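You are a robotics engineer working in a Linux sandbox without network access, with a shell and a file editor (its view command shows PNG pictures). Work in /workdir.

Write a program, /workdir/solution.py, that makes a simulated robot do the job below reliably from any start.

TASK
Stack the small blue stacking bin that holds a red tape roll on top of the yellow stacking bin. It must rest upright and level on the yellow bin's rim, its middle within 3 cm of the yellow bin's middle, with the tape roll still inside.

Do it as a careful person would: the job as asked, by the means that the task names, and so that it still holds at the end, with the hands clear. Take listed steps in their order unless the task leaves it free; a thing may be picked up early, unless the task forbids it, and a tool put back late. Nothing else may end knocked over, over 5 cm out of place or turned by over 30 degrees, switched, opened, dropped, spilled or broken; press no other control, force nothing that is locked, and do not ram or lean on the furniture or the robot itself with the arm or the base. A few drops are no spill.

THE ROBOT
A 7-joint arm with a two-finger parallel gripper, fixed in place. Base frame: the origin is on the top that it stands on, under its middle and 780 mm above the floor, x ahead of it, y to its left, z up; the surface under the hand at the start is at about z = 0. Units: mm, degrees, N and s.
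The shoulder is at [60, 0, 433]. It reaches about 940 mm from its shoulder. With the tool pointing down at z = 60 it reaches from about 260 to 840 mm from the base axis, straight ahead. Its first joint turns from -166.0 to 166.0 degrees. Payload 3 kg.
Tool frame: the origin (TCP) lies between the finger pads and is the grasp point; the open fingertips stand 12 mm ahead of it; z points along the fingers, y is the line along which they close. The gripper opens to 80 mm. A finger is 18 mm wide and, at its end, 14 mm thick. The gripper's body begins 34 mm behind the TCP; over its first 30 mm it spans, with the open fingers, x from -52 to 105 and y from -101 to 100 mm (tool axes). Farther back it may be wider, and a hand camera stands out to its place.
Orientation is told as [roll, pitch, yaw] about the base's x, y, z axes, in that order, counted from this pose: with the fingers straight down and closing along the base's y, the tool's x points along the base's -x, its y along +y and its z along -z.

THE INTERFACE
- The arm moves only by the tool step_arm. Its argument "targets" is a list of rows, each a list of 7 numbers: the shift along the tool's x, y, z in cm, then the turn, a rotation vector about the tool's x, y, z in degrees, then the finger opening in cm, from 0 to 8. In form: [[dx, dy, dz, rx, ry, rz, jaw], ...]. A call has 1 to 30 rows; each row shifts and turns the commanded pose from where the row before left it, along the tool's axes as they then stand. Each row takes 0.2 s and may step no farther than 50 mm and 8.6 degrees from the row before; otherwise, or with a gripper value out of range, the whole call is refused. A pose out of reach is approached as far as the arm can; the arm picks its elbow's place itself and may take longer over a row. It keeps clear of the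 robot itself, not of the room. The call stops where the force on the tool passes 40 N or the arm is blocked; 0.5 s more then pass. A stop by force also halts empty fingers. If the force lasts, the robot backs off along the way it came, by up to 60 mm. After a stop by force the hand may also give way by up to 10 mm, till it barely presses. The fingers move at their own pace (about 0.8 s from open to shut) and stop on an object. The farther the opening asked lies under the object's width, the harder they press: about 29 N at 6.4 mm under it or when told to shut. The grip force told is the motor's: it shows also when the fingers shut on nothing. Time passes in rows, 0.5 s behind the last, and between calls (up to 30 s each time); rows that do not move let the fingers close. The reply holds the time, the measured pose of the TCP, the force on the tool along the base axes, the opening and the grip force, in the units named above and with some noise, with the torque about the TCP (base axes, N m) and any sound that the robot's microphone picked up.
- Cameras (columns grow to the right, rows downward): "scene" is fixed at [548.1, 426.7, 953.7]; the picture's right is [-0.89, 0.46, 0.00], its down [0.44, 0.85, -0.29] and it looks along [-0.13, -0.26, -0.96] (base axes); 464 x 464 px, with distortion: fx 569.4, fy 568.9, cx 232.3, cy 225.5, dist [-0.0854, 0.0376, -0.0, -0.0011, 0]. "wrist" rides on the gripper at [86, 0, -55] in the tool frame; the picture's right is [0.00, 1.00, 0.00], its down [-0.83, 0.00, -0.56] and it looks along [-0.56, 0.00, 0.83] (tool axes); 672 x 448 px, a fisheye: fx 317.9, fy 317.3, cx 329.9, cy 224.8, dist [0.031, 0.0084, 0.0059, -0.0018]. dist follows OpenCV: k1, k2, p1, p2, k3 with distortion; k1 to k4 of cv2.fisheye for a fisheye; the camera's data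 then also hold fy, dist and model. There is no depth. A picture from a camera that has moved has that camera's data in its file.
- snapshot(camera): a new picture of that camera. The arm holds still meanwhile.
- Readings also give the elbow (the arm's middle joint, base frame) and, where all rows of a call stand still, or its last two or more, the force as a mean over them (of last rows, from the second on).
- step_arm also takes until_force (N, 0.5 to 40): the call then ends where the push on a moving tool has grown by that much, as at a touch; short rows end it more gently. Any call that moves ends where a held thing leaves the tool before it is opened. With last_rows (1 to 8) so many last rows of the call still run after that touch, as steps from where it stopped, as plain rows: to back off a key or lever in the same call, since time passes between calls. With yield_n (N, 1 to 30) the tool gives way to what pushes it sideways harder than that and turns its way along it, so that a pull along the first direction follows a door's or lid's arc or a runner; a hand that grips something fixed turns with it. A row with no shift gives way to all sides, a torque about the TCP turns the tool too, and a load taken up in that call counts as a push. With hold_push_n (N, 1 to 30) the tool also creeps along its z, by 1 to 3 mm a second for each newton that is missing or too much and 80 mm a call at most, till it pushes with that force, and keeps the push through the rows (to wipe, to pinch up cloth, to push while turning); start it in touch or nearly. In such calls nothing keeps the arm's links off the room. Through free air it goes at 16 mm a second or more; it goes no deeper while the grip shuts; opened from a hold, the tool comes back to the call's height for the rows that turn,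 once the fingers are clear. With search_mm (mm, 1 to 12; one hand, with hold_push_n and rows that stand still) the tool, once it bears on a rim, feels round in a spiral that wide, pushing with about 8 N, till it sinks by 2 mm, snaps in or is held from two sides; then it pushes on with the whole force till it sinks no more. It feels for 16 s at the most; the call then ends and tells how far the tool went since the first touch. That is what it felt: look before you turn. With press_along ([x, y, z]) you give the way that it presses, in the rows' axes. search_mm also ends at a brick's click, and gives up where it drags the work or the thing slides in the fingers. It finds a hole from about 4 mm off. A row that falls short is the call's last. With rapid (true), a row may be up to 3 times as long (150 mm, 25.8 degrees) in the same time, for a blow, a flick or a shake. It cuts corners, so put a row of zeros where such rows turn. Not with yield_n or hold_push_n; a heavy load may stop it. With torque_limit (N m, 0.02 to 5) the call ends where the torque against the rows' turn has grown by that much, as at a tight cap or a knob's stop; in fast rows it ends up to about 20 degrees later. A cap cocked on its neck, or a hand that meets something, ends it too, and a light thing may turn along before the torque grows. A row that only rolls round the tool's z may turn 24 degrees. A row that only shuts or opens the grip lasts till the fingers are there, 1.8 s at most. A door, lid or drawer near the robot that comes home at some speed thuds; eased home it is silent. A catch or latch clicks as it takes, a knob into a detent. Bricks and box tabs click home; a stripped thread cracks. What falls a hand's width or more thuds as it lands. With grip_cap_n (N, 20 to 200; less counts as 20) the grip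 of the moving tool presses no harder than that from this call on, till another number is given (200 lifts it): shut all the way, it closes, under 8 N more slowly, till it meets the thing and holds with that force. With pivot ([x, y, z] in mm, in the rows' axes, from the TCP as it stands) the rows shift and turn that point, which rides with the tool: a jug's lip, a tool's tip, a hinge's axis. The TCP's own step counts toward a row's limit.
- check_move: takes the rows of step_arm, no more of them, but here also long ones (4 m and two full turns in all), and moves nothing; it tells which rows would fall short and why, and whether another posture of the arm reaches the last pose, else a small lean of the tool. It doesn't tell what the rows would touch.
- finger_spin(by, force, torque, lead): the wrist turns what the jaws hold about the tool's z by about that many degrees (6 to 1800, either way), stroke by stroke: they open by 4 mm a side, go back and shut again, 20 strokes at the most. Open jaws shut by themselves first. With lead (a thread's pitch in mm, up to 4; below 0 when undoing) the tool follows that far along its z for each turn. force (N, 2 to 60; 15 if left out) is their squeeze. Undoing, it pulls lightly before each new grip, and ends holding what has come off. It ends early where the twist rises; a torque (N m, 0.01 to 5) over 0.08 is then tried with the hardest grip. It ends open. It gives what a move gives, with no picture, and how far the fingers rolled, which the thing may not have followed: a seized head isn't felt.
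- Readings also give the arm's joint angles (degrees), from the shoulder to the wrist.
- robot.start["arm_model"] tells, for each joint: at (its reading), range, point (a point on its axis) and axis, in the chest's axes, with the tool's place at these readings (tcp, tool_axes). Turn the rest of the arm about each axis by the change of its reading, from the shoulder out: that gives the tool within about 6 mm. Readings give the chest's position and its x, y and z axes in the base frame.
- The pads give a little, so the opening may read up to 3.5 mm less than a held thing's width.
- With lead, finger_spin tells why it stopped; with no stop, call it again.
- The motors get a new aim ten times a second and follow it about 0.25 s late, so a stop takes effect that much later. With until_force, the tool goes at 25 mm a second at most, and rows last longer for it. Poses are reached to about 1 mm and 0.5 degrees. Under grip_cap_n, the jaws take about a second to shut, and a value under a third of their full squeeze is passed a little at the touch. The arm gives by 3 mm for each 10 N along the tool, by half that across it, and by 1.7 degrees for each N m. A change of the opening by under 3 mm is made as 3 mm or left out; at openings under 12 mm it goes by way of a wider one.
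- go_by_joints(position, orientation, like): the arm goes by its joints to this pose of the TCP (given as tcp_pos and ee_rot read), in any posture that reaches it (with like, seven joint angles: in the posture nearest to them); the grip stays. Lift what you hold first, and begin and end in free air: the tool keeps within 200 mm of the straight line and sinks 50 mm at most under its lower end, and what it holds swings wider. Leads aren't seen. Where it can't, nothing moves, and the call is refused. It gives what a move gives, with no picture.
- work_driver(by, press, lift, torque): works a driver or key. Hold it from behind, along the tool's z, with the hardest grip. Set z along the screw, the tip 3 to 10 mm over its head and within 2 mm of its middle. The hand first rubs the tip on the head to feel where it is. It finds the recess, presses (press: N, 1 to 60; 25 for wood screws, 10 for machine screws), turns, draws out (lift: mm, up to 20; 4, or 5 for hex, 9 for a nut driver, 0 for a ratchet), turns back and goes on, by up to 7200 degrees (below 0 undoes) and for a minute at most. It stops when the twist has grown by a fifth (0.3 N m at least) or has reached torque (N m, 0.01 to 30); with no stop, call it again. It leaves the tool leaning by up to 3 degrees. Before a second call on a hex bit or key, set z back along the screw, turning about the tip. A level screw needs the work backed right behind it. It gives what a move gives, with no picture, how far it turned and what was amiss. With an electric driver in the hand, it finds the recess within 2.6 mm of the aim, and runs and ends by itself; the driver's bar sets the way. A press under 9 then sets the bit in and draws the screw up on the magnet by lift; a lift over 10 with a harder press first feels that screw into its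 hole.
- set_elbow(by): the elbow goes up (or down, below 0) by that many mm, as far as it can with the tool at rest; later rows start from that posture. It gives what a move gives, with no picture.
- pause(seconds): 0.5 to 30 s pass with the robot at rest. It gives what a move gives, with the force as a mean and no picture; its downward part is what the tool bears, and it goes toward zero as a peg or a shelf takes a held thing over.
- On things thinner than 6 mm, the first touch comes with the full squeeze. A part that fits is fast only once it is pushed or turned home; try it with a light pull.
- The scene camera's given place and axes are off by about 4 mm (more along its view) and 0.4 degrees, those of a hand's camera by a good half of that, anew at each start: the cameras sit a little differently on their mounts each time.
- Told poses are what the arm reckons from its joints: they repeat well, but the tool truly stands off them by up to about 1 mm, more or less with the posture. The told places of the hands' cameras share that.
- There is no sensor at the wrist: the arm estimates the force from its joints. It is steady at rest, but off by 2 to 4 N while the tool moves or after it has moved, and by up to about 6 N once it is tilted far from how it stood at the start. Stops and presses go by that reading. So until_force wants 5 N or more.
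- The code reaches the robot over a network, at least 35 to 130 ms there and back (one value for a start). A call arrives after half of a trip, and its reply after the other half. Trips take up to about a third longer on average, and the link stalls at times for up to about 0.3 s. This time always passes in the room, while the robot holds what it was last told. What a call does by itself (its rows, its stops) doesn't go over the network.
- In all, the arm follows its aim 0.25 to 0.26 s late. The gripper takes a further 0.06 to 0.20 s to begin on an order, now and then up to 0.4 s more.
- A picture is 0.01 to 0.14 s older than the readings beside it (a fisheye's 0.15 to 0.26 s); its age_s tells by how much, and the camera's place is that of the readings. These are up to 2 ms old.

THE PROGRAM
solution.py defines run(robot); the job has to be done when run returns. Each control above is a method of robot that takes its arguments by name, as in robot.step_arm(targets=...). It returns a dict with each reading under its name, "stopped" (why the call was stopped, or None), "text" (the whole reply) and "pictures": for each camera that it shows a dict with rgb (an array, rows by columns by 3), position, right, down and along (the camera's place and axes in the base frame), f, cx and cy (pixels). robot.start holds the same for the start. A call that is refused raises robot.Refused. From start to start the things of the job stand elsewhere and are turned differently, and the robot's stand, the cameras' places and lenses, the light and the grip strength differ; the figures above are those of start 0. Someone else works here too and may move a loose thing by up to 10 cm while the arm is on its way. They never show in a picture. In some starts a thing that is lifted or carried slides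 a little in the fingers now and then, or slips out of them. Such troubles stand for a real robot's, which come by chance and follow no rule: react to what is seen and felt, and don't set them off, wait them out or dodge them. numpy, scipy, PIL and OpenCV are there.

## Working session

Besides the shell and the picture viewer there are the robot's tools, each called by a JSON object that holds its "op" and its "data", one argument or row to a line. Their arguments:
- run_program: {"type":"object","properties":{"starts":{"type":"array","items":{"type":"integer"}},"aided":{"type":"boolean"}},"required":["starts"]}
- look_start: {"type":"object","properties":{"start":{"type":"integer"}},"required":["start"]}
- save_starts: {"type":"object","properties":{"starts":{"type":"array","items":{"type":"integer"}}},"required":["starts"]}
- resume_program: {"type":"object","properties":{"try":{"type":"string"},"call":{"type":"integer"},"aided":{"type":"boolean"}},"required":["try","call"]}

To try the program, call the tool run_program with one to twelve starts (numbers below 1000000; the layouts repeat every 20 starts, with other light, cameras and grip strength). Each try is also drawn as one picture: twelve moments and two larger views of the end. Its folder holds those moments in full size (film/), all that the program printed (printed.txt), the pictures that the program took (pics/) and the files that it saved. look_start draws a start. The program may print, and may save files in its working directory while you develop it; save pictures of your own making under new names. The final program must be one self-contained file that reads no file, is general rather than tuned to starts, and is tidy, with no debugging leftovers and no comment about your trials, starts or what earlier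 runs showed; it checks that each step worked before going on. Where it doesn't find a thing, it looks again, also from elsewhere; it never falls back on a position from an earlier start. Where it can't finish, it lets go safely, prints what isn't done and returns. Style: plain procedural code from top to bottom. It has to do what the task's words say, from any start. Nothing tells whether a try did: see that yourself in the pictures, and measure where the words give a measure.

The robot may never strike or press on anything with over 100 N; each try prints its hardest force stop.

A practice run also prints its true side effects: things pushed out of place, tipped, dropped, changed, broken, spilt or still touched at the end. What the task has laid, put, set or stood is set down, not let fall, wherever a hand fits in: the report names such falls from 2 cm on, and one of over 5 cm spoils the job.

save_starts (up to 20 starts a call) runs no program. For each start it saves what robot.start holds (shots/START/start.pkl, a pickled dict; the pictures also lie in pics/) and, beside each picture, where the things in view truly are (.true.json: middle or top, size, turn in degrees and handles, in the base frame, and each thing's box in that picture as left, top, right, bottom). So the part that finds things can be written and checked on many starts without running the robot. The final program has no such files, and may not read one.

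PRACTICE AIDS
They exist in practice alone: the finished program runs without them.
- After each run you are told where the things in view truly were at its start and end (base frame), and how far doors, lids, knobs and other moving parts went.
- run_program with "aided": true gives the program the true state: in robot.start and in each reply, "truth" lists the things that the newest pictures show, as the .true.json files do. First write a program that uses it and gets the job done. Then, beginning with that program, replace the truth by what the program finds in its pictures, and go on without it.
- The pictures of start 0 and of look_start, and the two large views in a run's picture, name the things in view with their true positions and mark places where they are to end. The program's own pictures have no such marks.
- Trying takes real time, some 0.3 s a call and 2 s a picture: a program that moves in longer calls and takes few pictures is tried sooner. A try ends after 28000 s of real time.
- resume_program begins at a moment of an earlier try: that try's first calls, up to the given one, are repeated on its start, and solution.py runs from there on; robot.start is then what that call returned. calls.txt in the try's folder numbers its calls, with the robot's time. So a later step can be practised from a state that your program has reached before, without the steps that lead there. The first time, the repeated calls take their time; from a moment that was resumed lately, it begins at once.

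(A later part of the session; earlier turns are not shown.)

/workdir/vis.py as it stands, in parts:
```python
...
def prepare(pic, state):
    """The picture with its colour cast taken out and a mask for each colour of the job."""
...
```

```bash
cd /workdir && cat act.py && cat shim.py && cat ov.py
```

```text
TOOL = np.diag([-1.0, 1.0, -1.0])
OPEN = 40.0
GRIPS = [pose([side * 65, 0, 52], yaw) for side in (-1, 1) for yaw in (-90, 90)]
HAND_OUTLINE = np.array([(x, y, 0) for x in (-105, -25, 52) for y in (-101, 0, 101)], float)


def locate(pic, colour, near=None, z=0.0, free=[0, 1, 5]):
    patches = blobs(pic, colour)
    if near is not None:
        patches = [p for p in patches if np.linalg.norm(p["place"] - near[:2, 3]) < 230]
    else:
        patches = [p for p in patches if 8000 < p["area"] < 70000]
    if not patches:
        return None
    main = max(patches, key=lambda p: p["area"])
    views = [(pic, np.vstack([p["rays"] for p in patches if np.linalg.norm(p["place"] - main["place"]) < 200]))]
    seeds = [pose([*main["place"], z], yaw) for yaw in range(0, 360, 45)]
    if near is not None:
        fit = fit_outline(near, CORNERS[colour], views, free)
        if fit["matched"] > 0.8 and fit["outside"] < 0.02 and fit["doubt"] < 2:
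            return fit
        seeds += [near @ pose([x, y, 0]) for x, y in ((0, 0), (60, 0), (-60, 0), (0, 70), (0, -70))]
    fits = [fit_outline(seed, CORNERS[colour], views, free) for seed in seeds]
    fit = min(fits, key=lambda f: f["cost"] + (0 if near is None else abs(wrap(yaw_of(f["pose"]) - yaw_of(near))) / 2000))
    return fit if fit["matched"] > 0.55 and fit["outside"] < 0.15 and fit["doubt"] < 2 else None


def raised(T, by):
    return pose([0, 0, by]) @ T


def bearing(T):
    return np.degrees(np.arctan2(T[1, 3], T[0, 3]))


def wrist_turn(T):
    """The hand's yaw against the arm's plane, counted from the middle of the last joint's range."""
    return wrap(yaw_of(T) - bearing(T) - 45)


def path(start, goal, step=40.0, turn=7.0, pivot=(0, 0, 0)):
    """Hand poses from start to goal; the pivot goes straight, the wrist turns within its range."""
    yaw = wrist_turn(goal) - wrist_turn(start) + wrap(bearing(goal) - bearing(start))
    a, b = apply(start, pivot), apply(goal, pivot)
    lean = Rotation.from_matrix(start[:3, :3].T @ pose(yaw=-yaw)[:3, :3] @ goal[:3, :3]).as_rotvec()
    angle = abs(yaw) + np.degrees(np.linalg.norm(lean))
    length = np.linalg.norm(b - a) + np.radians(angle) * np.linalg.norm(pivot)
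    count = int(np.ceil(max(length / step, angle / turn, 1)))
    poses = []
    for s in np.linspace(0, 1, count + 1):
        T = pose(yaw=s * yaw)
        T[:3, :3] = T[:3, :3] @ start[:3, :3] @ Rotation.from_rotvec(s * lean).as_matrix()
        T[:3, 3] = a + s * (b - a) - T[:3, :3] @ pivot
        poses.append(T)
    return poses


def rows_along(poses, jaw):
    rows = []
    for a, b in zip(poses, poses[1:]):
        change = np.linalg.inv(a) @ b
        turn = Rotation.from_matrix(change[:3, :3]).as_rotvec(degrees=True)
        rows.append([*(TOOL @ change[:3, 3] / 10).tolist(), *(TOOL @ turn).tolist(), jaw / 10])
    return rows


def move(robot, state, goal, jaw, step=40.0, turn=7.0, pivot=(0, 0, 0), **guard):
    rows = rows_along(path(hand_pose(state), goal, step, turn, pivot), jaw)
    for first in range(0, len(rows), 30):
        state.update(robot.step_arm(targets=rows[first:first + 30], **guard))
        if state["stopped"]:
            return False
    return np.linalg.norm(state["tcp_pos"] - goal[:3, 3]) < 6


def set_jaws(robot, state, jaw):
    state.update(robot.step_arm(targets=[[0, 0, 0, 0, 0, 0, jaw / 10]]))


def holding(state):
    return 2 < state["grip_width"] < 8


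def look(robot, state, camera):
    pic = dict(robot.snapshot(camera=camera)["pictures"][camera])
    if camera == "wrist":
        pic["position"] = pic["position"] + hand_pose(state)[:3, :3] @ state["mount"]
    return prepare(pic, state)


def obstacles(pic, state):
    value = pic["image"].max(2)
    dark = (value < 0.37 * np.median(value)) & (cv2.dilate(pic["masks"]["blue"] | pic["masks"]["yellow"], np.ones((9, 9))) == 0)
    dark = dark.astype(np.uint8)
    hand = hand_pose(state)
    joints = [np.array([0, 0, 100.0]), np.array([60, 0, 433.0]), np.array(state["elbow"]), apply(hand, [0, 0, 230]), apply(hand, [0, 0, 60])]
    for point in np.vstack([np.linspace(a, b, 8) for a, b in zip(joints, joints[1:])]):
        radius = 130 * pic["f"] / np.linalg.norm(point - pic["position"])
        cv2.circle(dark, tuple(int(v) for v in project(pic, point)), int(radius), 0, -1)
    dark = cv2.morphologyEx(cv2.morphologyEx(dark, cv2.MORPH_CLOSE, np.ones((5, 5))), cv2.MORPH_OPEN, np.ones((int(45 * pic['f'] / pic['position'][2]) | 1,) * 2))
    pixels = np.argwhere(dark[::3, ::3])[:, ::-1] * 3
    if not len(pixels):
        return np.zeros((0, 2))
    points = at_height(pic, rays(pic, pixels), 20)[:, :2]
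    return points[np.hypot(*points.T) > 330]


def gap_to_box(T, points, low, high):
    if not len(points):
        return 1000.0
    local = (points[:, :2] - T[:2, 3]) @ pose(yaw=yaw_of(T))[:2, :2]
    out = np.maximum(np.array(low) - local, local - np.array(high))
    return (np.linalg.norm(np.maximum(out, 0), axis=1) + np.minimum(out.max(1), 0)).min()


def peek_pose(place, grip):
    inward = np.sign(np.linalg.inv(grip)[1, 3])
    return raised(place, 30) @ pose([-45, 45 * inward, 0])


def plan(blue, yellow, tall):
    options = []
    for grip, flip in itertools.product(GRIPS, (0, 180)):
        pick = blue @ grip
        place = yellow @ pose([0, 0, HEIGHT], flip) @ grip
        peek = peek_pose(place, grip)
        to_bin = np.linalg.inv(grip)
        way = path(pick, peek, pivot=to_bin[:3, 3] * [1, 1, 0]) + [place]
        gap = min(min(gap_to_box(T, tall, (-105, -101), (52, 101)), gap_to_box(T @ to_bin, tall, (-70, -110), (70, 110))) for T in way)
        finger_gap = gap_to_box(yellow, apply(pick, [(x, y, 0) for x in (-12, 12) for y in (-55, -30, 30, 55)]), (-68, -120), (68, 120))
        reach = np.array([np.hypot(*T[:2, 3]) for T in way])
        wrist = max(abs(wrist_turn(T)) for T in (pick, peek, place))
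        turn = abs(wrist_turn(place) - wrist_turn(pick))
        cost = (turn / 10 + flip / 9 + 2 * max(0, 70 - gap) + 5 * max(0, 12 - finger_gap) + 2 * max(0, wrist - 140)
                + max(0, reach.max() - 790) + max(0, 350 - reach.min()) / 2)
        options.append((cost, grip, flip, f"gap {gap:.0f} finger {finger_gap:.0f} reach {reach.min():.0f}-{reach.max():.0f} wrist {wrist:.0f} turn {turn:.0f}"))
    options.sort(key=lambda o: o[0])
    _p("plan", round(options[0][0]), options[0][1][:2, 3], yaw_of(options[0][1]), *options[0][2:])
    return options[0][1:3]


def apart(A, B):
    return np.linalg.norm(middle(A) - middle(B)) + 2 * np.degrees(Rotation.from_matrix(A[:3, :3].T @ B[:3, :3]).magnitude())


def run(robot):
    state = dict(robot.start, mount=np.zeros(3))
    scene = prepare(state["pictures"]["scene"], state)
    tall = obstacles(scene, state)
    blue, yellow = (locate(scene, c)["pose"] for c in ("blue", "yellow"))
    for attempt in range(3):
        grip, flip = plan(blue, yellow, tall)
        pick = blue @ grip
        over = pose([*blue[:2, 3], 200], yaw_of(pick)) @ pose([-35, 0, 0])
        move(robot, state, over, OPEN)
        fit = locate(look(robot, state, "wrist"), "blue", blue, free=[0, 1, 2, 5])
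        dev("over", "blue", fit)
        state["mount"][2] -= fit["pose"][2, 3]
        fit["pose"][2, 3] = 0
        before, blue = blue, fit["pose"]
        if apart(before, blue) > 30:
            continue
        move(robot, state, raised(blue @ grip, 50), OPEN)
        fit = locate(look(robot, state, "wrist"), "blue", blue)
        dev("pre", "blue", fit)
        before, blue = blue, fit["pose"]
        if apart(before, blue) > 15:
            continue
        pick = blue @ grip
        move(robot, state, pick, OPEN, step=10, until_force=12)
        set_jaws(robot, state, 0)
        look(robot, state, "wrist")
        pivot = np.linalg.inv(grip)[:3, 3] * [1, 1, 0]
        if move(robot, state, raised(pick, HEIGHT + 30), 0, step=15):
            look(robot, state, "wrist")
            for _ in range(3):
                place = yellow @ pose([0, 0, HEIGHT], flip) @ grip
                if not move(robot, state, peek_pose(place, grip), 0, step=25, turn=6, pivot=pivot):
                    break
                fit = locate(look(robot, state, "wrist"), "yellow", yellow)
                dev("peek", "yellow", fit)
                before, yellow = yellow, fit["pose"]
                if apart(before, yellow) < 30:
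                    break
            place = yellow @ pose([0, 0, HEIGHT], flip) @ grip
            if holding(state) and move(robot, state, raised(place, 30), 0, step=20):
                look(robot, state, "wrist")
                move(robot, state, raised(place, 12), 0, step=6, until_force=8)
                move(robot, state, raised(place, -6), 0, step=1.5, until_force=6)
                _p("touch", state["tcp_pos"][2] - place[2, 3], state["contact_force"])
        set_jaws(robot, state, OPEN)
        here = hand_pose(state)
        move(robot, state, raised(here, 280 - here[2, 3]), OPEN)
        look(robot, state, "wrist")
        look(robot, state, "scene")
        break


import pickle as _pk, time as _tm
_OUT=open('dev.txt','w')
def _p(*a): print(*a,file=_OUT,flush=True)
_LOG=[]; _TRUE={}
def _f(v): return '['+' '.join(f'{x:.0f}' for x in v)+']'
def dev(tag,colour,fit):
    if fit is None: _p('   FIT',tag,colour,'NONE'); return
    T=fit['pose']; s=f"   FIT {tag} {colour} {_f(middle(T))} yaw {yaw_of(T):.1f} tilt {tilt_of(T):.1f} c{fit['cost']:.2f} m{fit['matched']:.2f} o{fit['outside']:.2f} d{fit['doubt']:.2f}"
    t=_TRUE.get(colour)
    if t:
        e=pose(yaw=t['yaw'])[:3,:3].T@(middle(T)-t['centre']); s+=f" ERR {e[0]:.1f} {e[1]:.1f} {e[2]:.1f} yaw {wrap(yaw_of(T)-t['yaw']):.1f} tilt {tilt_of(T)-t['tilt']:.1f}"
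    _p(s)
class _Spy:
    def __init__(s,r): s.r=r; s.start=r.start; s.Refused=r.Refused; s.n=0; s.last=r.start; s.note(r.start,'start',{})
    def note(s,o,name,kw):
        if 'tcp_pos' in o: s.last=o
        line=f"#{s.n} {name} "+(kw.get('camera') or '')
        if 'tcp_pos' in o: line+=f"n{len(kw.get('targets',[]))} t{o['time']:.1f} {_f(o['tcp_pos'])} {_f(o['ee_rot'])} w{o['grip_width']:.1f} g{o['grasp_force']:.0f} F{_f(o['contact_force'])} q{_f(o['joint angles'])}"
        for t in o.get('truth',[]):
            k={'parts bin':'blue','kit bin':'yellow','tape roll':'tape'}.get(t['name'])
            if k=='tape' and 'blue' in _TRUE and np.linalg.norm(np.subtract(t['centre'],_TRUE['blue']['centre']))>220: k=None
            if k:
                if k not in _TRUE or any(_TRUE[k][a]!=t[a] for a in('centre','yaw','tilt')): line+=f" |{k} {_f(t['centre'])} y{t['yaw']:.0f} t{t['tilt']}"
                _TRUE[k]=t
        if o.get('stopped'): line+=' STOP '+o['stopped'][:70]
        if 'sound' in o.get('text',''): line+=' '+[l for l in o['text'].split('\n') if 'sound' in l][0]
        if name=='check_move': line+=o['text'][:300]
        _p(line)
        if o.get('pictures'): _LOG.append({'n':s.n,'pictures':o['pictures'],'truth':dict(_TRUE),'state':{k:v for k,v in s.last.items() if k not in('pictures','truth')}})
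    def __getattr__(s,name):
        def call(**kw):
            o=getattr(s.r,name)(**kw); s.n+=1; s.note(o,name,kw); return o
        return call
_run=run
def run(robot):
    try: _run(_Spy(robot))
    finally: _pk.dump(_LOG,open('log.pkl','wb'))
import sys,pickle
exec(open('vis.py').read())
def draw(e,cam=None):
    cam=cam or list(e['pictures'])[-1]
    p=prepare(e['pictures'][cam],e['state']); im=p['rgb'][...,::-1].copy(); cv2.drawContours(im,cv2.findContours(p['masks']['gripper'],0,1)[0],-1,(0,0,255),1)
    for c in ('blue','yellow'):
        for b in blobs(p,c):
            for u in project(p,p['position']+b['rays']*100): cv2.circle(im,(int(round(u[0])),int(round(u[1]))),1,(0,255,0) if c=='blue' else (255,0,255),-1)
    cv2.putText(im,str(e['n']),(5,20),0,.7,(0,0,255),2)
    return cv2.resize(im,(504,336)) if cam=='wrist' else cv2.copyMakeBorder(cv2.resize(im,(336,336)),0,0,84,84,0)
def sheet(ims,name='pics/e1.png',w=3):
    ims=ims+[ims[0]*0]*(-len(ims)%w)
    cv2.imwrite(name,np.vstack([np.hstack(ims[i:i+w]) for i in range(0,len(ims),w)]))
if __name__=='__main__':
    ims=[]
    for a in sys.argv[1:]:
        d,_,ns=a.partition(':'); L=pickle.load(open(f'runs/{d}/log.pkl','rb'))
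        ims+=[draw(e) for e in L if not ns or str(e['n']) in ns.split(',')]
    sheet(ims)
```

{"op": "run_program", "data": {
  "starts": [21,22,23,24,25,26,27,28,29,30,31,32],
  "aided": true
}}

```text
start 21: the program ran to its end; ended at 26 s after 19 calls; force stops 0; side effects: none; picture: runs/008_start21/film.png
truly, at the start (base frame, mm): parts bin middle [628.0, 120.0, 38.0], turned 90.0 degrees; kit bin middle [688.0, 461.0, 38.0], turned -176.0 degrees
truly, at the end (base frame, mm): parts bin middle [690.0, 463.0, 113.0], turned -176.0 degrees; kit bin middle [688.0, 461.0, 38.0], turned -176.0 degrees; tape roll middle [690.0, 463.0, 89.0], turned -176.0 degrees; field coil middle [855.0, 483.0, 172.0], turned 91.0 degrees; field coil middle [855.0, 436.0, 172.0], turned 91.0 degrees; field coil middle [855.0, 389.0, 171.0], turned 90.0 degrees; field coil middle [854.0, 530.0, 171.0], turned 92.0 degrees; field coil middle [855.0, 342.0, 172.0], turned 89.0 degrees; field coil middle [854.0, 295.0, 172.0], turned 89.0 degrees; field coil middle [912.0, 482.0, 172.0], turned 89.0 degrees; field coil middle [912.0, 436.0, 172.0], turned 91.0 degrees; field coil middle [912.0, 389.0, 172.0], turned 91.0 degrees; field coil middle [912.0, 530.0, 172.0], turned 91.0 degrees; field coil middle [911.0, 342.0, 172.0], turned 88.0 degrees; field coil middle [912.0, 295.0, 172.0], turned 91.0 degrees; field coil middle [969.0, 482.0, 171.0], turned 91.0 degrees

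start 22: the program crashed; ended at 0 s after 0 calls; force stops 0; side effects: none; picture: runs/008_start22/film.png
truly, at the start (base frame, mm): parts bin middle [445.0, 120.0, 38.0], turned 90.0 degrees; kit bin middle [518.0, 406.0, 38.0], turned 109.0 degrees; tape roll middle [445.0, 120.0, 14.0], turned 90.0 degrees
truly, at the end (base frame, mm): parts bin middle [445.0, 120.0, 38.0], turned 90.0 degrees; kit bin middle [518.0, 406.0, 38.0], turned 109.0 degrees; tape roll middle [445.0, 120.0, 14.0], turned 90.0 degrees
Traceback (most recent call last):
  File "solution.py", line 441, in run
    try: _run(_Spy(robot))
         ~~~~^^^^^^^^^^^^^
  File "solution.py", line 357, in run
    blue, yellow = (locate(scene, c)["pose"] for c in ("blue", "yellow"))
    ^^^^^^^^^^^^
  File "solution.py", line 357, in <genexpr>
    blue, yellow = (locate(scene, c)["pose"] for c in ("blue", "yellow"))
                    ~~~~~~~~~~~~~~~~^^^^^^^^
TypeError: 'NoneType' object is not subscriptable

start 23: the program ran to its end; ended at 27 s after 19 calls; force stops 0; side effects: none; picture: runs/008_start23/film.png
truly, at the start (base frame, mm): parts bin middle [541.0, 70.0, 38.0], turned 90.0 degrees; kit bin middle [449.0, 287.0, 38.0], turned 73.0 degrees; tape roll middle [541.0, 70.0, 14.0], turned 90.0 degrees
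truly, at the end (base frame, mm): parts bin middle [449.0, 288.0, 113.0], turned 74.0 degrees; kit bin middle [449.0, 287.0, 38.0], turned 73.0 degrees; tape roll middle [449.0, 289.0, 89.0], turned 74.0 degrees; field coil middle [804.0, 245.0, 172.0], turned 89.0 degrees; field coil middle [805.0, 292.0, 172.0], turned 89.0 degrees; field coil middle [805.0, 339.0, 171.0], turned 90.0 degrees

start 24: the program ran to its end; ended at 24 s after 19 calls; force stops 0; side effects: none; picture: runs/008_start24/film.png
truly, at the start (base frame, mm): parts bin middle [470.0, 287.0, 38.0], turned 0.0 degrees; kit bin middle [718.0, 211.0, 38.0], turned 7.0 degrees; copper coil middle [1.0, 452.0, 8.0], turned 0.0 degrees; tape roll middle [470.0, 287.0, 14.0], turned 0.0 degrees; copper coil middle [2.0, 551.0, 8.0], turned -3.0 degrees; copper coil middle [-2.0, 352.0, 8.0], turned 4.0 degrees; tape roll middle [80.0, 237.0, 10.0], turned 0.0 degrees; copper coil middle [1.0, 651.0, 8.0], turned -4.0 degrees
truly, at the end (base frame, mm): parts bin middle [720.0, 210.0, 113.0], turned 7.0 degrees; kit bin middle [718.0, 211.0, 38.0], turned 7.0 degrees; tape roll middle [720.0, 210.0, 89.0], turned 7.0 degrees

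start 25: the program ran to its end; ended at 25 s after 19 calls; force stops 0; side effects: none; picture: runs/008_start25/film.png
truly, at the start (base frame, mm): parts bin middle [488.0, 233.0, 38.0], turned 135.0 degrees; kit bin middle [342.0, 394.0, 38.0], turned 37.0 degrees; tape roll middle [488.0, 233.0, 14.0], turned 135.0 degrees
truly, at the end (base frame, mm): parts bin middle [343.0, 392.0, 113.0], turned -143.0 degrees; kit bin middle [342.0, 394.0, 38.0], turned 37.0 degrees; tape roll middle [343.0, 392.0, 89.0], turned -143.0 degrees; field coil middle [576.0, 634.0, 172.0], turned 134.0 degrees; field coil middle [608.0, 600.0, 172.0], turned 134.0 degrees; field coil middle [542.0, 667.0, 171.0], turned 135.0 degrees; field coil middle [509.0, 701.0, 172.0], turned 136.0 degrees; field coil middle [476.0, 734.0, 172.0], turned 135.0 degrees; field coil middle [615.0, 674.0, 172.0], turned 133.0 degrees; field coil middle [648.0, 641.0, 172.0], turned 136.0 degrees; field coil middle [583.0, 707.0, 172.0], turned 136.0 degrees; field coil middle [442.0, 767.0, 171.0], turned 137.0 degrees; field coil middle [549.0, 741.0, 172.0], turned 136.0 degrees; field coil middle [516.0, 773.0, 172.0], turned 134.0 degrees; field coil middle [482.0, 807.0, 172.0], turned 136.0 degrees; field coil middle [656.0, 714.0, 171.0], turned 133.0 degrees

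start 26: the program ran to its end; ended at 30 s after 19 calls; force stops 0; side effects: none; picture: runs/008_start26/film.png
truly, at the start (base frame, mm): parts bin middle [550.0, 163.0, 38.0], turned 90.0 degrees; kit bin middle [615.0, 346.0, 38.0], turned -86.0 degrees
truly, at the end (base frame, mm): parts bin middle [615.0, 346.0, 113.0], turned -87.0 degrees; kit bin middle [615.0, 346.0, 38.0], turned -86.0 degrees; tape roll middle [617.0, 346.0, 89.0], turned -86.0 degrees; field coil middle [855.0, 433.0, 172.0], turned 91.0 degrees; field coil middle [855.0, 386.0, 172.0], turned 91.0 degrees; field coil middle [854.0, 480.0, 171.0], turned 92.0 degrees; field coil middle [855.0, 339.0, 171.0], turned 90.0 degrees; field coil middle [855.0, 292.0, 172.0], turned 89.0 degrees; field coil middle [854.0, 245.0, 172.0], turned 89.0 degrees; field coil middle [912.0, 432.0, 172.0], turned 89.0 degrees; field coil middle [912.0, 386.0, 172.0], turned 91.0 degrees; field coil middle [912.0, 480.0, 172.0], turned 91.0 degrees; field coil middle [912.0, 339.0, 172.0], turned 91.0 degrees; field coil middle [911.0, 292.0, 172.0], turned 88.0 degrees; field coil middle [912.0, 245.0, 172.0], turned 91.0 degrees; field coil middle [969.0, 432.0, 171.0], turned 91.0 degrees

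start 27: the program crashed; ended at 0 s after 0 calls; force stops 0; side effects: none; picture: runs/008_start27/film.png
truly, at the start (base frame, mm): parts bin middle [500.0, 235.0, 38.0], turned 90.0 degrees; kit bin middle [306.0, 483.0, 38.0], turned 78.0 degrees; tape roll middle [500.0, 235.0, 14.0], turned 90.0 degrees; field coil middle [804.0, 295.0, 172.0], turned 89.0 degrees; field coil middle [805.0, 342.0, 172.0], turned 89.0 degrees; field coil middle [805.0, 389.0, 171.0], turned 90.0 degrees; field coil middle [805.0, 436.0, 172.0], turned 91.0 degrees; field coil middle [862.0, 295.0, 172.0], turned 91.0 degrees; field coil middle [861.0, 342.0, 172.0], turned 88.0 degrees; field coil middle [805.0, 482.0, 172.0], turned 91.0 degrees; field coil middle [862.0, 389.0, 172.0], turned 91.0 degrees
truly, at the end (base frame, mm): parts bin middle [500.0, 235.0, 38.0], turned 90.0 degrees; kit bin middle [306.0, 483.0, 38.0], turned 78.0 degrees; tape roll middle [500.0, 235.0, 14.0], turned 90.0 degrees; field coil middle [804.0, 295.0, 172.0], turned 89.0 degrees; field coil middle [805.0, 342.0, 172.0], turned 89.0 degrees; field coil middle [805.0, 389.0, 171.0], turned 90.0 degrees; field coil middle [805.0, 436.0, 172.0], turned 91.0 degrees; field coil middle [862.0, 295.0, 172.0], turned 91.0 degrees; field coil middle [861.0, 342.0, 172.0], turned 88.0 degrees; field coil middle [805.0, 482.0, 172.0], turned 91.0 degrees; field coil middle [862.0, 389.0, 172.0], turned 91.0 degrees
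Traceback (most recent call last):
  File "solution.py", line 441, in run
    try: _run(_Spy(robot))
         ~~~~^^^^^^^^^^^^^
  File "solution.py", line 357, in run
    blue, yellow = (locate(scene, c)["pose"] for c in ("blue", "yellow"))
    ^^^^^^^^^^^^
  File "solution.py", line 357, in <genexpr>
    blue, yellow = (locate(scene, c)["pose"] for c in ("blue", "yellow"))
                    ~~~~~~~~~~~~~~~~^^^^^^^^
TypeError: 'NoneType' object is not subscriptable

start 28: the program ran to its end; ended at 26 s after 19 calls; force stops 0; side effects: none; picture: runs/008_start28/film.png
truly, at the start (base frame, mm): parts bin middle [370.0, 243.0, 38.0], turned 0.0 degrees; kit bin middle [725.0, 228.0, 38.0], turned -94.0 degrees; field coil middle [545.0, -204.0, 172.0], turned -1.0 degrees; field coil middle [591.0, -205.0, 172.0], turned -1.0 degrees; field coil middle [545.0, -262.0, 172.0], turned 1.0 degrees; field coil middle [591.0, -262.0, 172.0], turned -2.0 degrees; field coil middle [639.0, -205.0, 171.0], turned 0.0 degrees; field coil middle [638.0, -262.0, 172.0], turned 1.0 degrees; field coil middle [545.0, -318.0, 172.0], turned 0.0 degrees; field coil middle [591.0, -319.0, 171.0], turned -2.0 degrees; field coil middle [686.0, -205.0, 172.0], turned 1.0 degrees; field coil middle [686.0, -262.0, 172.0], turned 1.0 degrees; field coil middle [638.0, -319.0, 172.0], turned 0.0 degrees; field coil middle [544.0, -376.0, 172.0], turned -1.0 degrees; field coil middle [732.0, -205.0, 172.0], turned 0.0 degrees; field coil middle [591.0, -376.0, 171.0], turned 1.0 degrees
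truly, at the end (base frame, mm): parts bin middle [720.0, 231.0, 113.0], turned -93.0 degrees; tape roll middle [720.0, 231.0, 89.0], turned -93.0 degrees

start 29: the program ran to its end; ended at 25 s after 19 calls; force stops 0; side effects: none; picture: runs/008_start29/film.png
truly, at the start (base frame, mm): parts bin middle [470.0, 292.0, 38.0], turned 0.0 degrees; kit bin middle [844.0, 60.0, 38.0], turned 154.0 degrees; tape roll middle [470.0, 292.0, 14.0], turned 0.0 degrees
truly, at the end (base frame, mm): parts bin middle [845.0, 59.0, 113.0], turned -26.0 degrees; kit bin middle [844.0, 60.0, 38.0], turned 154.0 degrees; tape roll middle [845.0, 59.0, 89.0], turned -26.0 degrees; field coil middle [786.0, -205.0, 172.0], turned 1.0 degrees; field coil middle [832.0, -205.0, 172.0], turned 0.0 degrees; field coil middle [739.0, -205.0, 171.0], turned 0.0 degrees; field coil middle [880.0, -204.0, 171.0], turned 2.0 degrees; field coil middle [691.0, -205.0, 172.0], turned -1.0 degrees; field coil middle [786.0, -262.0, 172.0], turned 1.0 degrees; field coil middle [832.0, -262.0, 172.0], turned -1.0 degrees; field coil middle [738.0, -262.0, 172.0], turned 1.0 degrees; field coil middle [880.0, -262.0, 172.0], turned 1.0 degrees; field coil middle [691.0, -262.0, 172.0], turned -2.0 degrees; field coil middle [645.0, -262.0, 172.0], turned 1.0 degrees

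start 30: the program ran to its end; ended at 32 s after 20 calls; force stops 0; side effects: none; picture: runs/008_start30/film.png
truly, at the start (base frame, mm): parts bin middle [500.0, 236.0, 38.0], turned 90.0 degrees; kit bin middle [525.0, 444.0, 38.0], turned -126.0 degrees; tape roll middle [500.0, 236.0, 14.0], turned 90.0 degrees; field coil middle [804.0, 295.0, 172.0], turned 89.0 degrees; field coil middle [805.0, 342.0, 172.0], turned 89.0 degrees; field coil middle [805.0, 389.0, 171.0], turned 90.0 degrees; field coil middle [805.0, 436.0, 172.0], turned 91.0 degrees; field coil middle [862.0, 295.0, 172.0], turned 91.0 degrees; field coil middle [861.0, 342.0, 172.0], turned 88.0 degrees; field coil middle [805.0, 482.0, 172.0], turned 91.0 degrees; field coil middle [862.0, 389.0, 172.0], turned 91.0 degrees
truly, at the end (base frame, mm): parts bin middle [525.0, 445.0, 113.0], turned -125.0 degrees; kit bin middle [525.0, 444.0, 38.0], turned -126.0 degrees; tape roll middle [526.0, 445.0, 89.0], turned -124.0 degrees; field coil middle [805.0, 482.0, 172.0], turned 91.0 degrees; field coil middle [804.0, 530.0, 171.0], turned 92.0 degrees; field coil middle [805.0, 436.0, 172.0], turned 91.0 degrees; field coil middle [805.0, 389.0, 171.0], turned 90.0 degrees; field coil middle [805.0, 342.0, 172.0], turned 89.0 degrees; field coil middle [862.0, 482.0, 172.0], turned 89.0 degrees; field coil middle [862.0, 530.0, 172.0], turned 91.0 degrees; field coil middle [862.0, 436.0, 172.0], turned 91.0 degrees; field coil middle [804.0, 295.0, 172.0], turned 89.0 degrees; field coil middle [862.0, 389.0, 172.0], turned 91.0 degrees; field coil middle [861.0, 342.0, 172.0], turned 88.0 degrees; field coil middle [919.0, 482.0, 171.0], turned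 91.0 degrees; field coil middle [919.0, 530.0, 172.0], turned 91.0 degrees

start 31: the program ran to its end; ended at 22 s after 19 calls; force stops 0; side effects: none; picture: runs/008_start31/film.png
truly, at the start (base frame, mm): parts bin middle [543.0, 120.0, 38.0], turned 90.0 degrees; kit bin middle [434.0, 407.0, 38.0], turned 172.0 degrees; tape roll middle [543.0, 120.0, 14.0], turned 90.0 degrees; field coil middle [804.0, 295.0, 172.0], turned 89.0 degrees; field coil middle [805.0, 342.0, 172.0], turned 89.0 degrees; field coil middle [805.0, 389.0, 171.0], turned 90.0 degrees; field coil middle [805.0, 436.0, 172.0], turned 91.0 degrees; field coil middle [805.0, 482.0, 172.0], turned 91.0 degrees; field coil middle [862.0, 295.0, 172.0], turned 91.0 degrees; field coil middle [861.0, 342.0, 172.0], turned 88.0 degrees
truly, at the end (base frame, mm): parts bin middle [422.0, 430.0, 113.0], turned 171.0 degrees; kit bin middle [421.0, 428.0, 38.0], turned 171.0 degrees; tape roll middle [410.0, 429.0, 89.0], turned 171.0 degrees; field coil middle [805.0, 389.0, 171.0], turned 90.0 degrees; field coil middle [805.0, 436.0, 172.0], turned 91.0 degrees; field coil middle [805.0, 482.0, 172.0], turned 91.0 degrees; field coil middle [805.0, 342.0, 172.0], turned 89.0 degrees; field coil middle [804.0, 530.0, 171.0], turned 92.0 degrees; field coil middle [804.0, 295.0, 172.0], turned 89.0 degrees; field coil middle [862.0, 436.0, 172.0], turned 91.0 degrees; field coil middle [862.0, 389.0, 172.0], turned 91.0 degrees; field coil middle [862.0, 482.0, 172.0], turned 89.0 degrees; field coil middle [861.0, 342.0, 172.0], turned 88.0 degrees; field coil middle [862.0, 530.0, 172.0], turned 91.0 degrees; field coil middle [862.0, 295.0, 172.0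], turned 91.0 degrees

start 32: the program ran to its end; ended at 28 s after 19 calls; force stops 0; side effects: none; picture: runs/008_start32/film.png
truly, at the start (base frame, mm): parts bin middle [470.0, 272.0, 38.0], turned 0.0 degrees; kit bin middle [764.0, 173.0, 38.0], turned -157.0 degrees; tape roll middle [470.0, 272.0, 14.0], turned 0.0 degrees
truly, at the end (base frame, mm): parts bin middle [766.0, 175.0, 113.0], turned -157.0 degrees; kit bin middle [764.0, 173.0, 38.0], turned -157.0 degrees; tape roll middle [765.0, 175.0, 89.0], turned -157.0 degrees; field coil middle [691.0, -205.0, 172.0], turned -1.0 degrees; field coil middle [739.0, -205.0, 171.0], turned 0.0 degrees; field coil middle [645.0, -204.0, 172.0], turned -1.0 degrees; field coil middle [786.0, -205.0, 172.0], turned 1.0 degrees; field coil middle [832.0, -205.0, 172.0], turned 0.0 degrees; field coil middle [880.0, -204.0, 171.0], turned 2.0 degrees
```

```bash
cd /workdir && for s in 31 30; do cat runs/008_start$s/dev.txt | cut -c1-220; done; grep -h FIT runs/008_start*/dev.txt | sed 's/.*FIT//' | awk '{print $1,$2,$10,$11,$12,$13,$14,$15,$16,$17,$18,$19}' | sort | grep peek; python ov.py 008_start22:0 008_start27:0; python - <<'E'
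import pickle,cv2,numpy as np
exec(open('/workdir/ov.py').read().split("if __name__")[0])
ims=[]
for s in (22,27):
    e=pickle.load(open(f'runs/008_start{s}/log.pkl','rb'))[0]
    p=prepare(e['pictures']['scene'],e['state'])
    im=p['rgb'][...,::-1].copy()
    m=np.zeros_like(im); m[p['masks']['blue']>0]=(255,0,0); m[p['masks']['yellow']>0]=(0,255,255); m[p['masks']['red']>0]=(0,0,255)
    ims.append(np.hstack([im,np.clip(p['image'],0,255).astype(np.uint8)[...,::-1],m]))
cv2.imwrite('pics/e2.png',np.vstack(ims))
E
```

```text
#0 start n0 t0.0 [477 293 293] [0 0 0] w80.0 g0 F[0 0 0] q[34 5 1 135 -0 40 35] |blue [543 120 38] y90 t0 |yellow [434 407 38] y172 t0 |tape [543 120 14] y90 t0
plan 5 [-65.   0.] -89.99999999999999 0 gap 163 finger 179 reach 544-640 wrist 50 turn 49
#1 step_arm n6 t2.8 [515 116 200] [0 0 0] w40.0 g0 F[-0 0 -0] q[20 13 -6 143 3 24 12]
#2 snapshot wrist
   FIT over blue [540 120 38] yaw 90.0 tilt 0.0 c0.03 m1.00 o0.00 d0.20 ERR -0.1 3.3 0.3 yaw -0.0 tilt 0.0
#3 step_arm n3 t4.1 [540 55 102] [0 0 0] w40.0 g0 F[-1 -0 0] q[11 30 -3 137 7 13 1]
#4 snapshot wrist
   FIT pre blue [539 119 37] yaw 90.0 tilt 0.0 c0.12 m0.89 o0.00 d1.38 ERR -0.7 3.6 -0.5 yaw 0.0 tilt 0.0
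#5 step_arm n5 t6.9 [539 54 52] [0 0 0] w40.0 g0 F[-0 -2 -0] q[10 39 -2 134 8 8 1]
#6 step_arm n1 t8.1 [539 54 52] [0 0 0] w3.9 g30 F[0 -1 1] q[10 39 -2 134 8 8 1]
#7 snapshot wrist
#8 step_arm n7 t10.2 [538 55 157] [-0 0 0] w3.9 g30 F[0 -2 -3] q[13 21 -5 140 5 19 3] |blue [542 120 142] y90 t0 |tape [542 120 118] y90 t0
#9 snapshot wrist |blue [542 120 141] y90 t0 |tape [542 120 117] y90 t0
#10 step_arm n16 t14.1 [453 358 159] [0 -0 82] w3.9 g30 F[3 0 -3] q[26 27 15 130 -15 25 -29] |blue [389 372 137] y172 t2 |yellow [421 428 38] y171 t0 |tape [377 372 113] y172 t2
#11 snapshot wrist
   FIT peek yellow [422 426 38] yaw 170.6 tilt 0.0 c0.01 m1.00 o0.00 d0.50 ERR -0.9 1.9 -0.5 yaw -0.4 tilt 0.0
#12 step_arm n4 t15.6 [484 416 156] [-0 0 81] w3.9 g30 F[1 -1 -3] q[30 34 14 116 -15 31 -26] |blue [421 431 134] y171 t1 |tape [409 430 110] y171 t1
#13 snapshot wrist
#14 step_arm n3 t17.0 [486 416 139] [0 0 81] w3.9 g30 F[2 0 -2] q[30 36 13 115 -16 30 -26] |blue [422 430 117] y171 t1 |tape [410 430 93] y171 t1
#15 step_arm n13 t19.1 [486 416 134] [0 0 81] w3.9 g30 F[1 -0 -2] q[31 37 13 115 -16 30 -26] |blue [422 430 113] y171 t0 |tape [410 429 89] y171 t0 STOP stopped in row 7: the force on the tool changed by as much as was a
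touch 7.2000000000000455 [1.4, -0.4, -1.9]
#16 step_arm n1 t20.2 [486 416 134] [-0 0 81] w39.9 g0 F[1 -0 -1] q[31 37 13 115 -16 29 -26]
#17 step_arm n4 t21.6 [486 415 280] [-0 0 81] w39.9 g0 F[-1 0 -1] q[26 20 19 117 -9 44 -30]
#18 snapshot wrist
#19 snapshot scene
#0 start n0 t0.0 [494 264 274] [0 0 -0] w79.9 g0 F[0 0 0] q[31 7 0 136 -0 37 31] |blue [500 236 38] y90 t0 |yellow [525 444 38] y-126 t0 |tape [500 236 14] y90 t0
plan 24 [-65.   0.] 89.99999999999999 0 gap 102 finger 115 reach 505-754 wrist 126 turn 238
#1 step_arm n26 t6.6 [534 244 201] [0 -0 -180] w39.9 g0 F[-1 -1 -1] q[4 22 22 130 -16 31 -142]
#2 snapshot wrist
   FIT over blue [503 235 38] yaw 89.6 tilt 0.0 c0.06 m1.00 o0.00 d0.22 ERR -1.0 -2.9 -0.0 yaw -0.4 tilt 0.0
#3 step_arm n4 t8.2 [502 170 102] [-0 0 179] w39.9 g0 F[-1 -1 0] q[6 30 11 138 -24 13 -140]
#4 snapshot wrist
   FIT pre blue [502 235 37] yaw 89.8 tilt 0.0 c0.19 m0.79 o0.00 d0.72 ERR -1.1 -2.5 -0.5 yaw -0.2 tilt 0.0
#5 step_arm n5 t11.5 [502 169 52] [0 0 180] w39.9 g0 F[-0 -0 1] q[10 39 6 134 -28 9 -137]
#6 step_arm n1 t12.7 [502 169 52] [0 0 180] w4.0 g38 F[0 -1 1] q[10 39 6 134 -28 8 -138] |blue [500 235 38] y90 t0 |tape [500 235 14] y90 t0
#7 snapshot wrist
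#8 step_arm n7 t14.8 [503 170 157] [1 -0 180] w4.0 g38 F[-0 0 -4] q[1 21 17 141 -19 20 -145] |blue [500 236 141] y90 t1 |tape [500 236 117] y90 t1
#9 snapshot wrist
#10 step_arm n30 t21.7 [461 468 160] [1 -0 5] w4.0 g37 F[-1 -0 -3] q[61 36 -11 112 13 33 35] |blue [468 404 144] y-84 t1 |tape [469 404 120] y-83 t1
#11 step_arm n7 t23.7 [496 496 160] [0 0 -35] w4.0 g39 F[-1 -1 -2] q[67 43 -20 100 22 40 71] |blue [459 442 144] y-125 t1 |tape [460 441 120] y-124 t1
#12 snapshot wrist
   FIT peek yellow [525 446 38] yaw -125.5 tilt 0.0 c0.11 m0.97 o0.00 d0.44 ERR -1.5 -1.6 -0.5 yaw 0.5 tilt 0.0
#13 step_arm n4 t25.2 [562 499 157] [0 0 -36] w4.0 g38 F[-0 0 -2] q[60 51 -19 86 21 46 69] |blue [524 445 141] y-126 t0 |tape [525 444 117] y-125 t0
#14 snapshot wrist
#15 step_arm n3 t26.7 [563 499 139] [-0 -0 -36] w4.0 g37 F[-2 -1 -3] q[60 53 -19 85 21 46 69] |blue [525 445 124] y-126 t0 |tape [526 445 100] y-125 t0
#16 step_arm n13 t29.5 [563 500 128] [-0 -0 -35] w4.0 g38 F[-1 -1 -2] q[60 54 -18 85 21 45 69] |blue [525 445 113] y-125 t0 |tape [526 444 89] y-124 t0 STOP stopped in row 11: the force on the tool changed by as much as 
touch 0.5000000000000284 [-1.0, -0.8, -2.0]
#17 step_arm n1 t30.7 [563 500 128] [-0 -0 -35] w39.9 g0 F[-1 -1 0] q[60 54 -18 85 21 45 69] |tape [526 445 89] y-124 t0
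#18 step_arm n4 t32.1 [562 498 280] [-0 -0 -35] w39.9 g0 F[-1 -1 -2] q[62 39 -22 87 16 57 71]
#19 snapshot wrist
#20 snapshot scene
peek yellow c0.01 m1.00 o0.00 d0.37 ERR 0.1 -5.3 -0.5 yaw 0.1
peek yellow c0.01 m1.00 o0.00 d0.50 ERR -0.9 1.9 -0.5 yaw -0.4
peek yellow c0.10 m0.98 o0.00 d0.45 ERR -0.5 -0.2 -0.5 yaw -0.2
peek yellow c0.11 m0.97 o0.00 d0.44 ERR -1.5 -1.6 -0.5 yaw 0.5
peek yellow c0.14 m0.95 o0.00 d0.42 ERR 0.8 0.4 -0.5 yaw -0.0
peek yellow c0.15 m0.93 o0.00 d0.40 ERR 0.1 -0.1 -0.5 yaw 0.6
peek yellow c0.17 m0.83 o0.00 d0.45 ERR -0.3 -3.7 -0.5 yaw -0.7
peek yellow c0.18 m0.82 o0.00 d0.40 ERR -2.1 0.0 -0.5 yaw -0.5
peek yellow c0.28 m0.79 o0.00 d0.43 ERR -0.7 2.8 -0.5 yaw 0.0
peek yellow c0.30 m0.71 o0.00 d0.40 ERR -2.3 -2.9 -0.5 yaw 0.9
```

View /workdir/pics/e2.png

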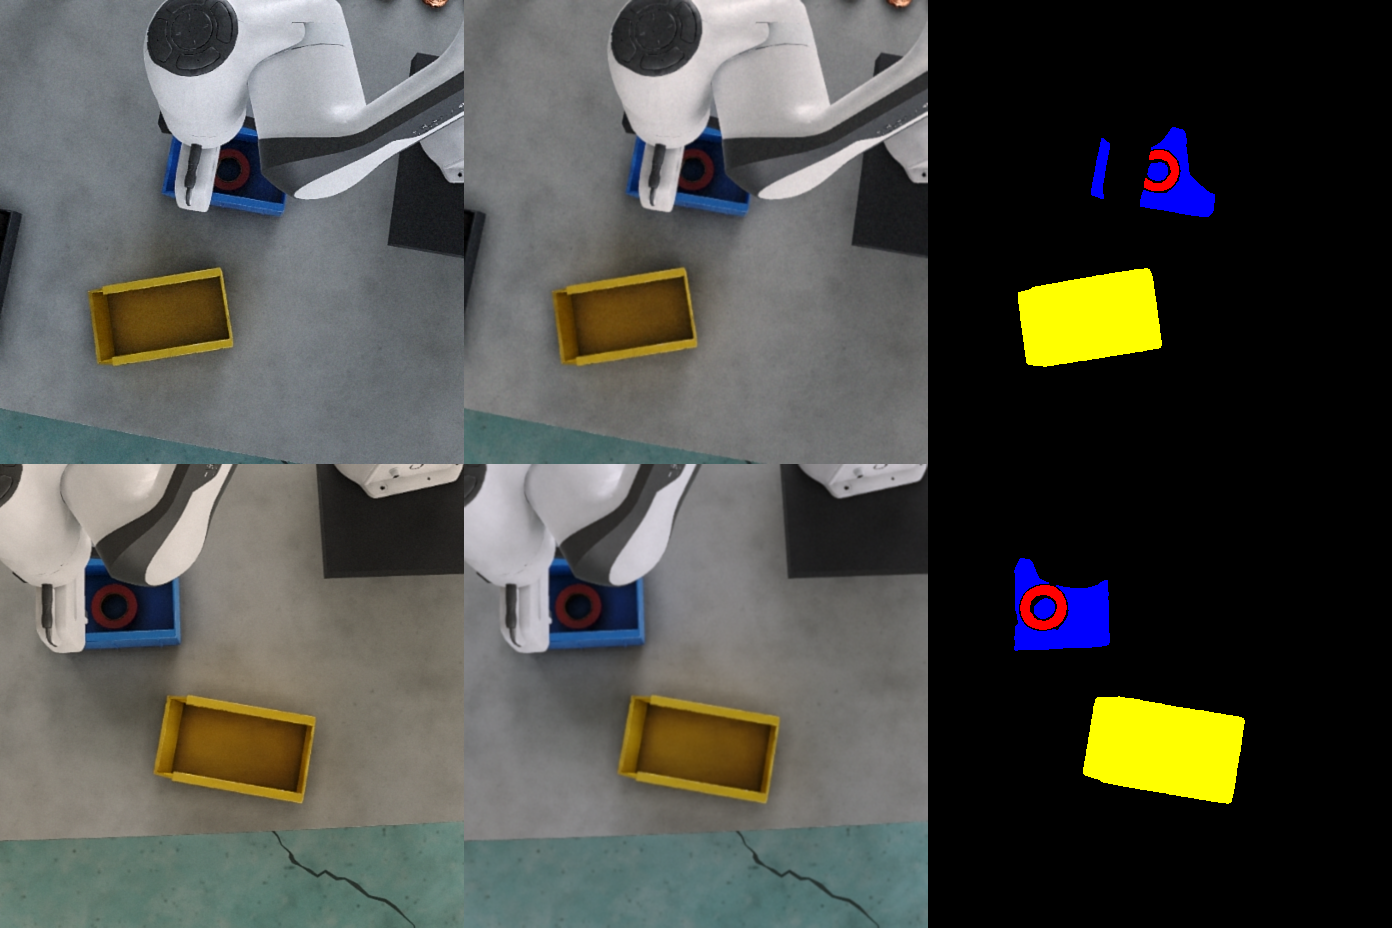

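{"op": "save_starts", "data": {
  "starts": [40,41,42,43,44,45,46,47,48,49,50,51,52,53,54,55,56,57,58,59]
}}

```text
shots/40: start.pkl, pics/000_scene.true.json, pics/000_wrist.true.json
shots/41: start.pkl, pics/000_scene.true.json, pics/000_wrist.true.json
shots/42: start.pkl, pics/000_scene.true.json, pics/000_wrist.true.json
shots/43: start.pkl, pics/000_scene.true.json, pics/000_wrist.true.json
shots/44: start.pkl, pics/000_scene.true.json, pics/000_wrist.true.json
shots/45: start.pkl, pics/000_scene.true.json, pics/000_wrist.true.json
shots/46: start.pkl, pics/000_scene.true.json, pics/000_wrist.true.json
shots/47: start.pkl, pics/000_scene.true.json, pics/000_wrist.true.json
shots/48: start.pkl, pics/000_scene.true.json, pics/000_wrist.true.json
shots/49: start.pkl, pics/000_scene.true.json, pics/000_wrist.true.json
shots/50: start.pkl, pics/000_scene.true.json, pics/000_wrist.true.json
shots/51: start.pkl, pics/000_scene.true.json, pics/000_wrist.true.json
shots/52: start.pkl, pics/000_scene.true.json, pics/000_wrist.true.json
shots/53: start.pkl, pics/000_scene.true.json, pics/000_wrist.true.json
shots/54: start.pkl, pics/000_scene.true.json, pics/000_wrist.true.json
shots/55: start.pkl, pics/000_scene.true.json, pics/000_wrist.true.json
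shots/56: start.pkl, pics/000_scene.true.json, pics/000_wrist.true.json
shots/57: start.pkl, pics/000_scene.true.json, pics/000_wrist.true.json
shots/58: start.pkl, pics/000_scene.true.json, pics/000_wrist.true.json
shots/59: start.pkl, pics/000_scene.true.json, pics/000_wrist.true.json
```

{"op": "save_starts", "data": {
  "starts": [60,61,62,63,64,65,66,67,68,69,70,71,72,73,74,75,76,77,78,79]
}}

```text
shots/60: start.pkl, pics/000_scene.true.json, pics/000_wrist.true.json
shots/61: start.pkl, pics/000_scene.true.json, pics/000_wrist.true.json
shots/62: start.pkl, pics/000_scene.true.json, pics/000_wrist.true.json
shots/63: start.pkl, pics/000_scene.true.json, pics/000_wrist.true.json
shots/64: start.pkl, pics/000_scene.true.json, pics/000_wrist.true.json
shots/65: start.pkl, pics/000_scene.true.json, pics/000_wrist.true.json
shots/66: start.pkl, pics/000_scene.true.json, pics/000_wrist.true.json
shots/67: start.pkl, pics/000_scene.true.json, pics/000_wrist.true.json
shots/68: start.pkl, pics/000_scene.true.json, pics/000_wrist.true.json
shots/69: start.pkl, pics/000_scene.true.json, pics/000_wrist.true.json
shots/70: start.pkl, pics/000_scene.true.json, pics/000_wrist.true.json
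shots/71: start.pkl, pics/000_scene.true.json, pics/000_wrist.true.json
shots/72: start.pkl, pics/000_scene.true.json, pics/000_wrist.true.json
shots/73: start.pkl, pics/000_scene.true.json, pics/000_wrist.true.json
shots/74: start.pkl, pics/000_scene.true.json, pics/000_wrist.true.json
shots/75: start.pkl, pics/000_scene.true.json, pics/000_wrist.true.json
shots/76: start.pkl, pics/000_scene.true.json, pics/000_wrist.true.json
shots/77: start.pkl, pics/000_scene.true.json, pics/000_wrist.true.json
shots/78: start.pkl, pics/000_scene.true.json, pics/000_wrist.true.json
shots/79: start.pkl, pics/000_scene.true.json, pics/000_wrist.true.json
```

{"op": "save_starts", "data": {
  "starts": [81,101,121,141,89,109,129,149,93,113,133,97,117,137,157,99,119,139,159,161]
}}

```text
shots/81: start.pkl, pics/000_scene.true.json, pics/000_wrist.true.json
shots/101: start.pkl, pics/000_scene.true.json, pics/000_wrist.true.json
shots/121: start.pkl, pics/000_scene.true.json, pics/000_wrist.true.json
shots/141: start.pkl, pics/000_scene.true.json, pics/000_wrist.true.json
shots/89: start.pkl, pics/000_scene.true.json, pics/000_wrist.true.json
shots/109: start.pkl, pics/000_scene.true.json, pics/000_wrist.true.json
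shots/129: start.pkl, pics/000_scene.true.json, pics/000_wrist.true.json
shots/149: start.pkl, pics/000_scene.true.json, pics/000_wrist.true.json
shots/93: start.pkl, pics/000_scene.true.json, pics/000_wrist.true.json
shots/113: start.pkl, pics/000_scene.true.json, pics/000_wrist.true.json
shots/133: start.pkl, pics/000_scene.true.json, pics/000_wrist.true.json
shots/97: start.pkl, pics/000_scene.true.json, pics/000_wrist.true.json
shots/117: start.pkl, pics/000_scene.true.json, pics/000_wrist.true.json
shots/137: start.pkl, pics/000_scene.true.json, pics/000_wrist.true.json
shots/157: start.pkl, pics/000_scene.true.json, pics/000_wrist.true.json
shots/99: start.pkl, pics/000_scene.true.json, pics/000_wrist.true.json
shots/119: start.pkl, pics/000_scene.true.json, pics/000_wrist.true.json
shots/139: start.pkl, pics/000_scene.true.json, pics/000_wrist.true.json
shots/159: start.pkl, pics/000_scene.true.json, pics/000_wrist.true.json
shots/161: start.pkl, pics/000_scene.true.json, pics/000_wrist.true.json
```

```bash
cd /workdir && cat t3.py; ls shots/0 shots/0/pics; cat shots/1/pics/000_scene.true.json | head -c 700
```

```text
exec(open('solution.py').read())
import pickle
ims=[]
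for i in range(20):
    s=pickle.load(open(f'shots/{i}/start.pkl','rb'))
    sc=prepare(s['pictures']['scene']); tall=obstacles(sc,s)
    b,y=(locate(sc,c)['pose'] for c in('blue','yellow'))
    print(i,end=' '); g,f=plan(b,y,tall)
    im=sc['rgb'][...,::-1].copy()
    for p in project(sc,np.c_[tall,np.full(len(tall),20)]): cv2.circle(im,tuple(int(v) for v in p),1,(0,0,255),-1)
    pl=y@pose([0,0,75],f)@g
    for T,c in((b@g,(0,255,0)),(pl,(255,0,255)),(peek_pose(pl,g),(255,255,0))):
        q=apply(T,[(-105,-101,0),(-105,101,0),(52,101,0),(52,-101,0)]); q[:,2]=20
        cv2.polylines(im,[project(sc,q).astype(np.int32)],True,c,1)
    ims.append(cv2.resize(im,(340,340),interpolation=cv2.INTER_AREA))
cv2.imwrite('pics/e1.png',np.vstack([np.hstack(ims[r*5:r*5+5]) for r in range(4)]))
shots/0:
pics
start.pkl

shots/0/pics:
000_scene.json
000_scene.png
000_scene.true.json
000_wrist.json
000_wrist.png
000_wrist.true.json
{"time_s": 0.0, "things": [{"name": "parts bin", "centre": [628.0, 120.0, 38.0], "size": [141.0, 220.0, 75.0], "yaw": 90.0, "tilt": 0, "foot_top_z": [0.0, 75.0], "box": [80, 180, 213, 327]}, {"name": "kit bin", "centre": [688.0, 461.0, 38.0], "size": [136.0, 240.0, 75.0], "yaw": -176.0, "tilt": 0, "foot_top_z": [0.0, 75.0], "box": [211, 315, 380, 465]}, {"name": "tape roll", "centre": [628.0, 120.0, 14.0], "size": [80.0, 76.0, 19.0], "yaw": 90.0, "tilt": 0, "foot_top_z": [4.0, 23.0], "box": [127, 237, 172, 281]}, {"name": "field coil", "centre": [854.0, 295.0, 172.0], "size": [40.0, 40.0, 335.0], "yaw": 89.0, "tilt": 0, "foot_top_z": [4.0, 339.0], "box": [107, 403, 173, 440]}, {"name": "fiel
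```

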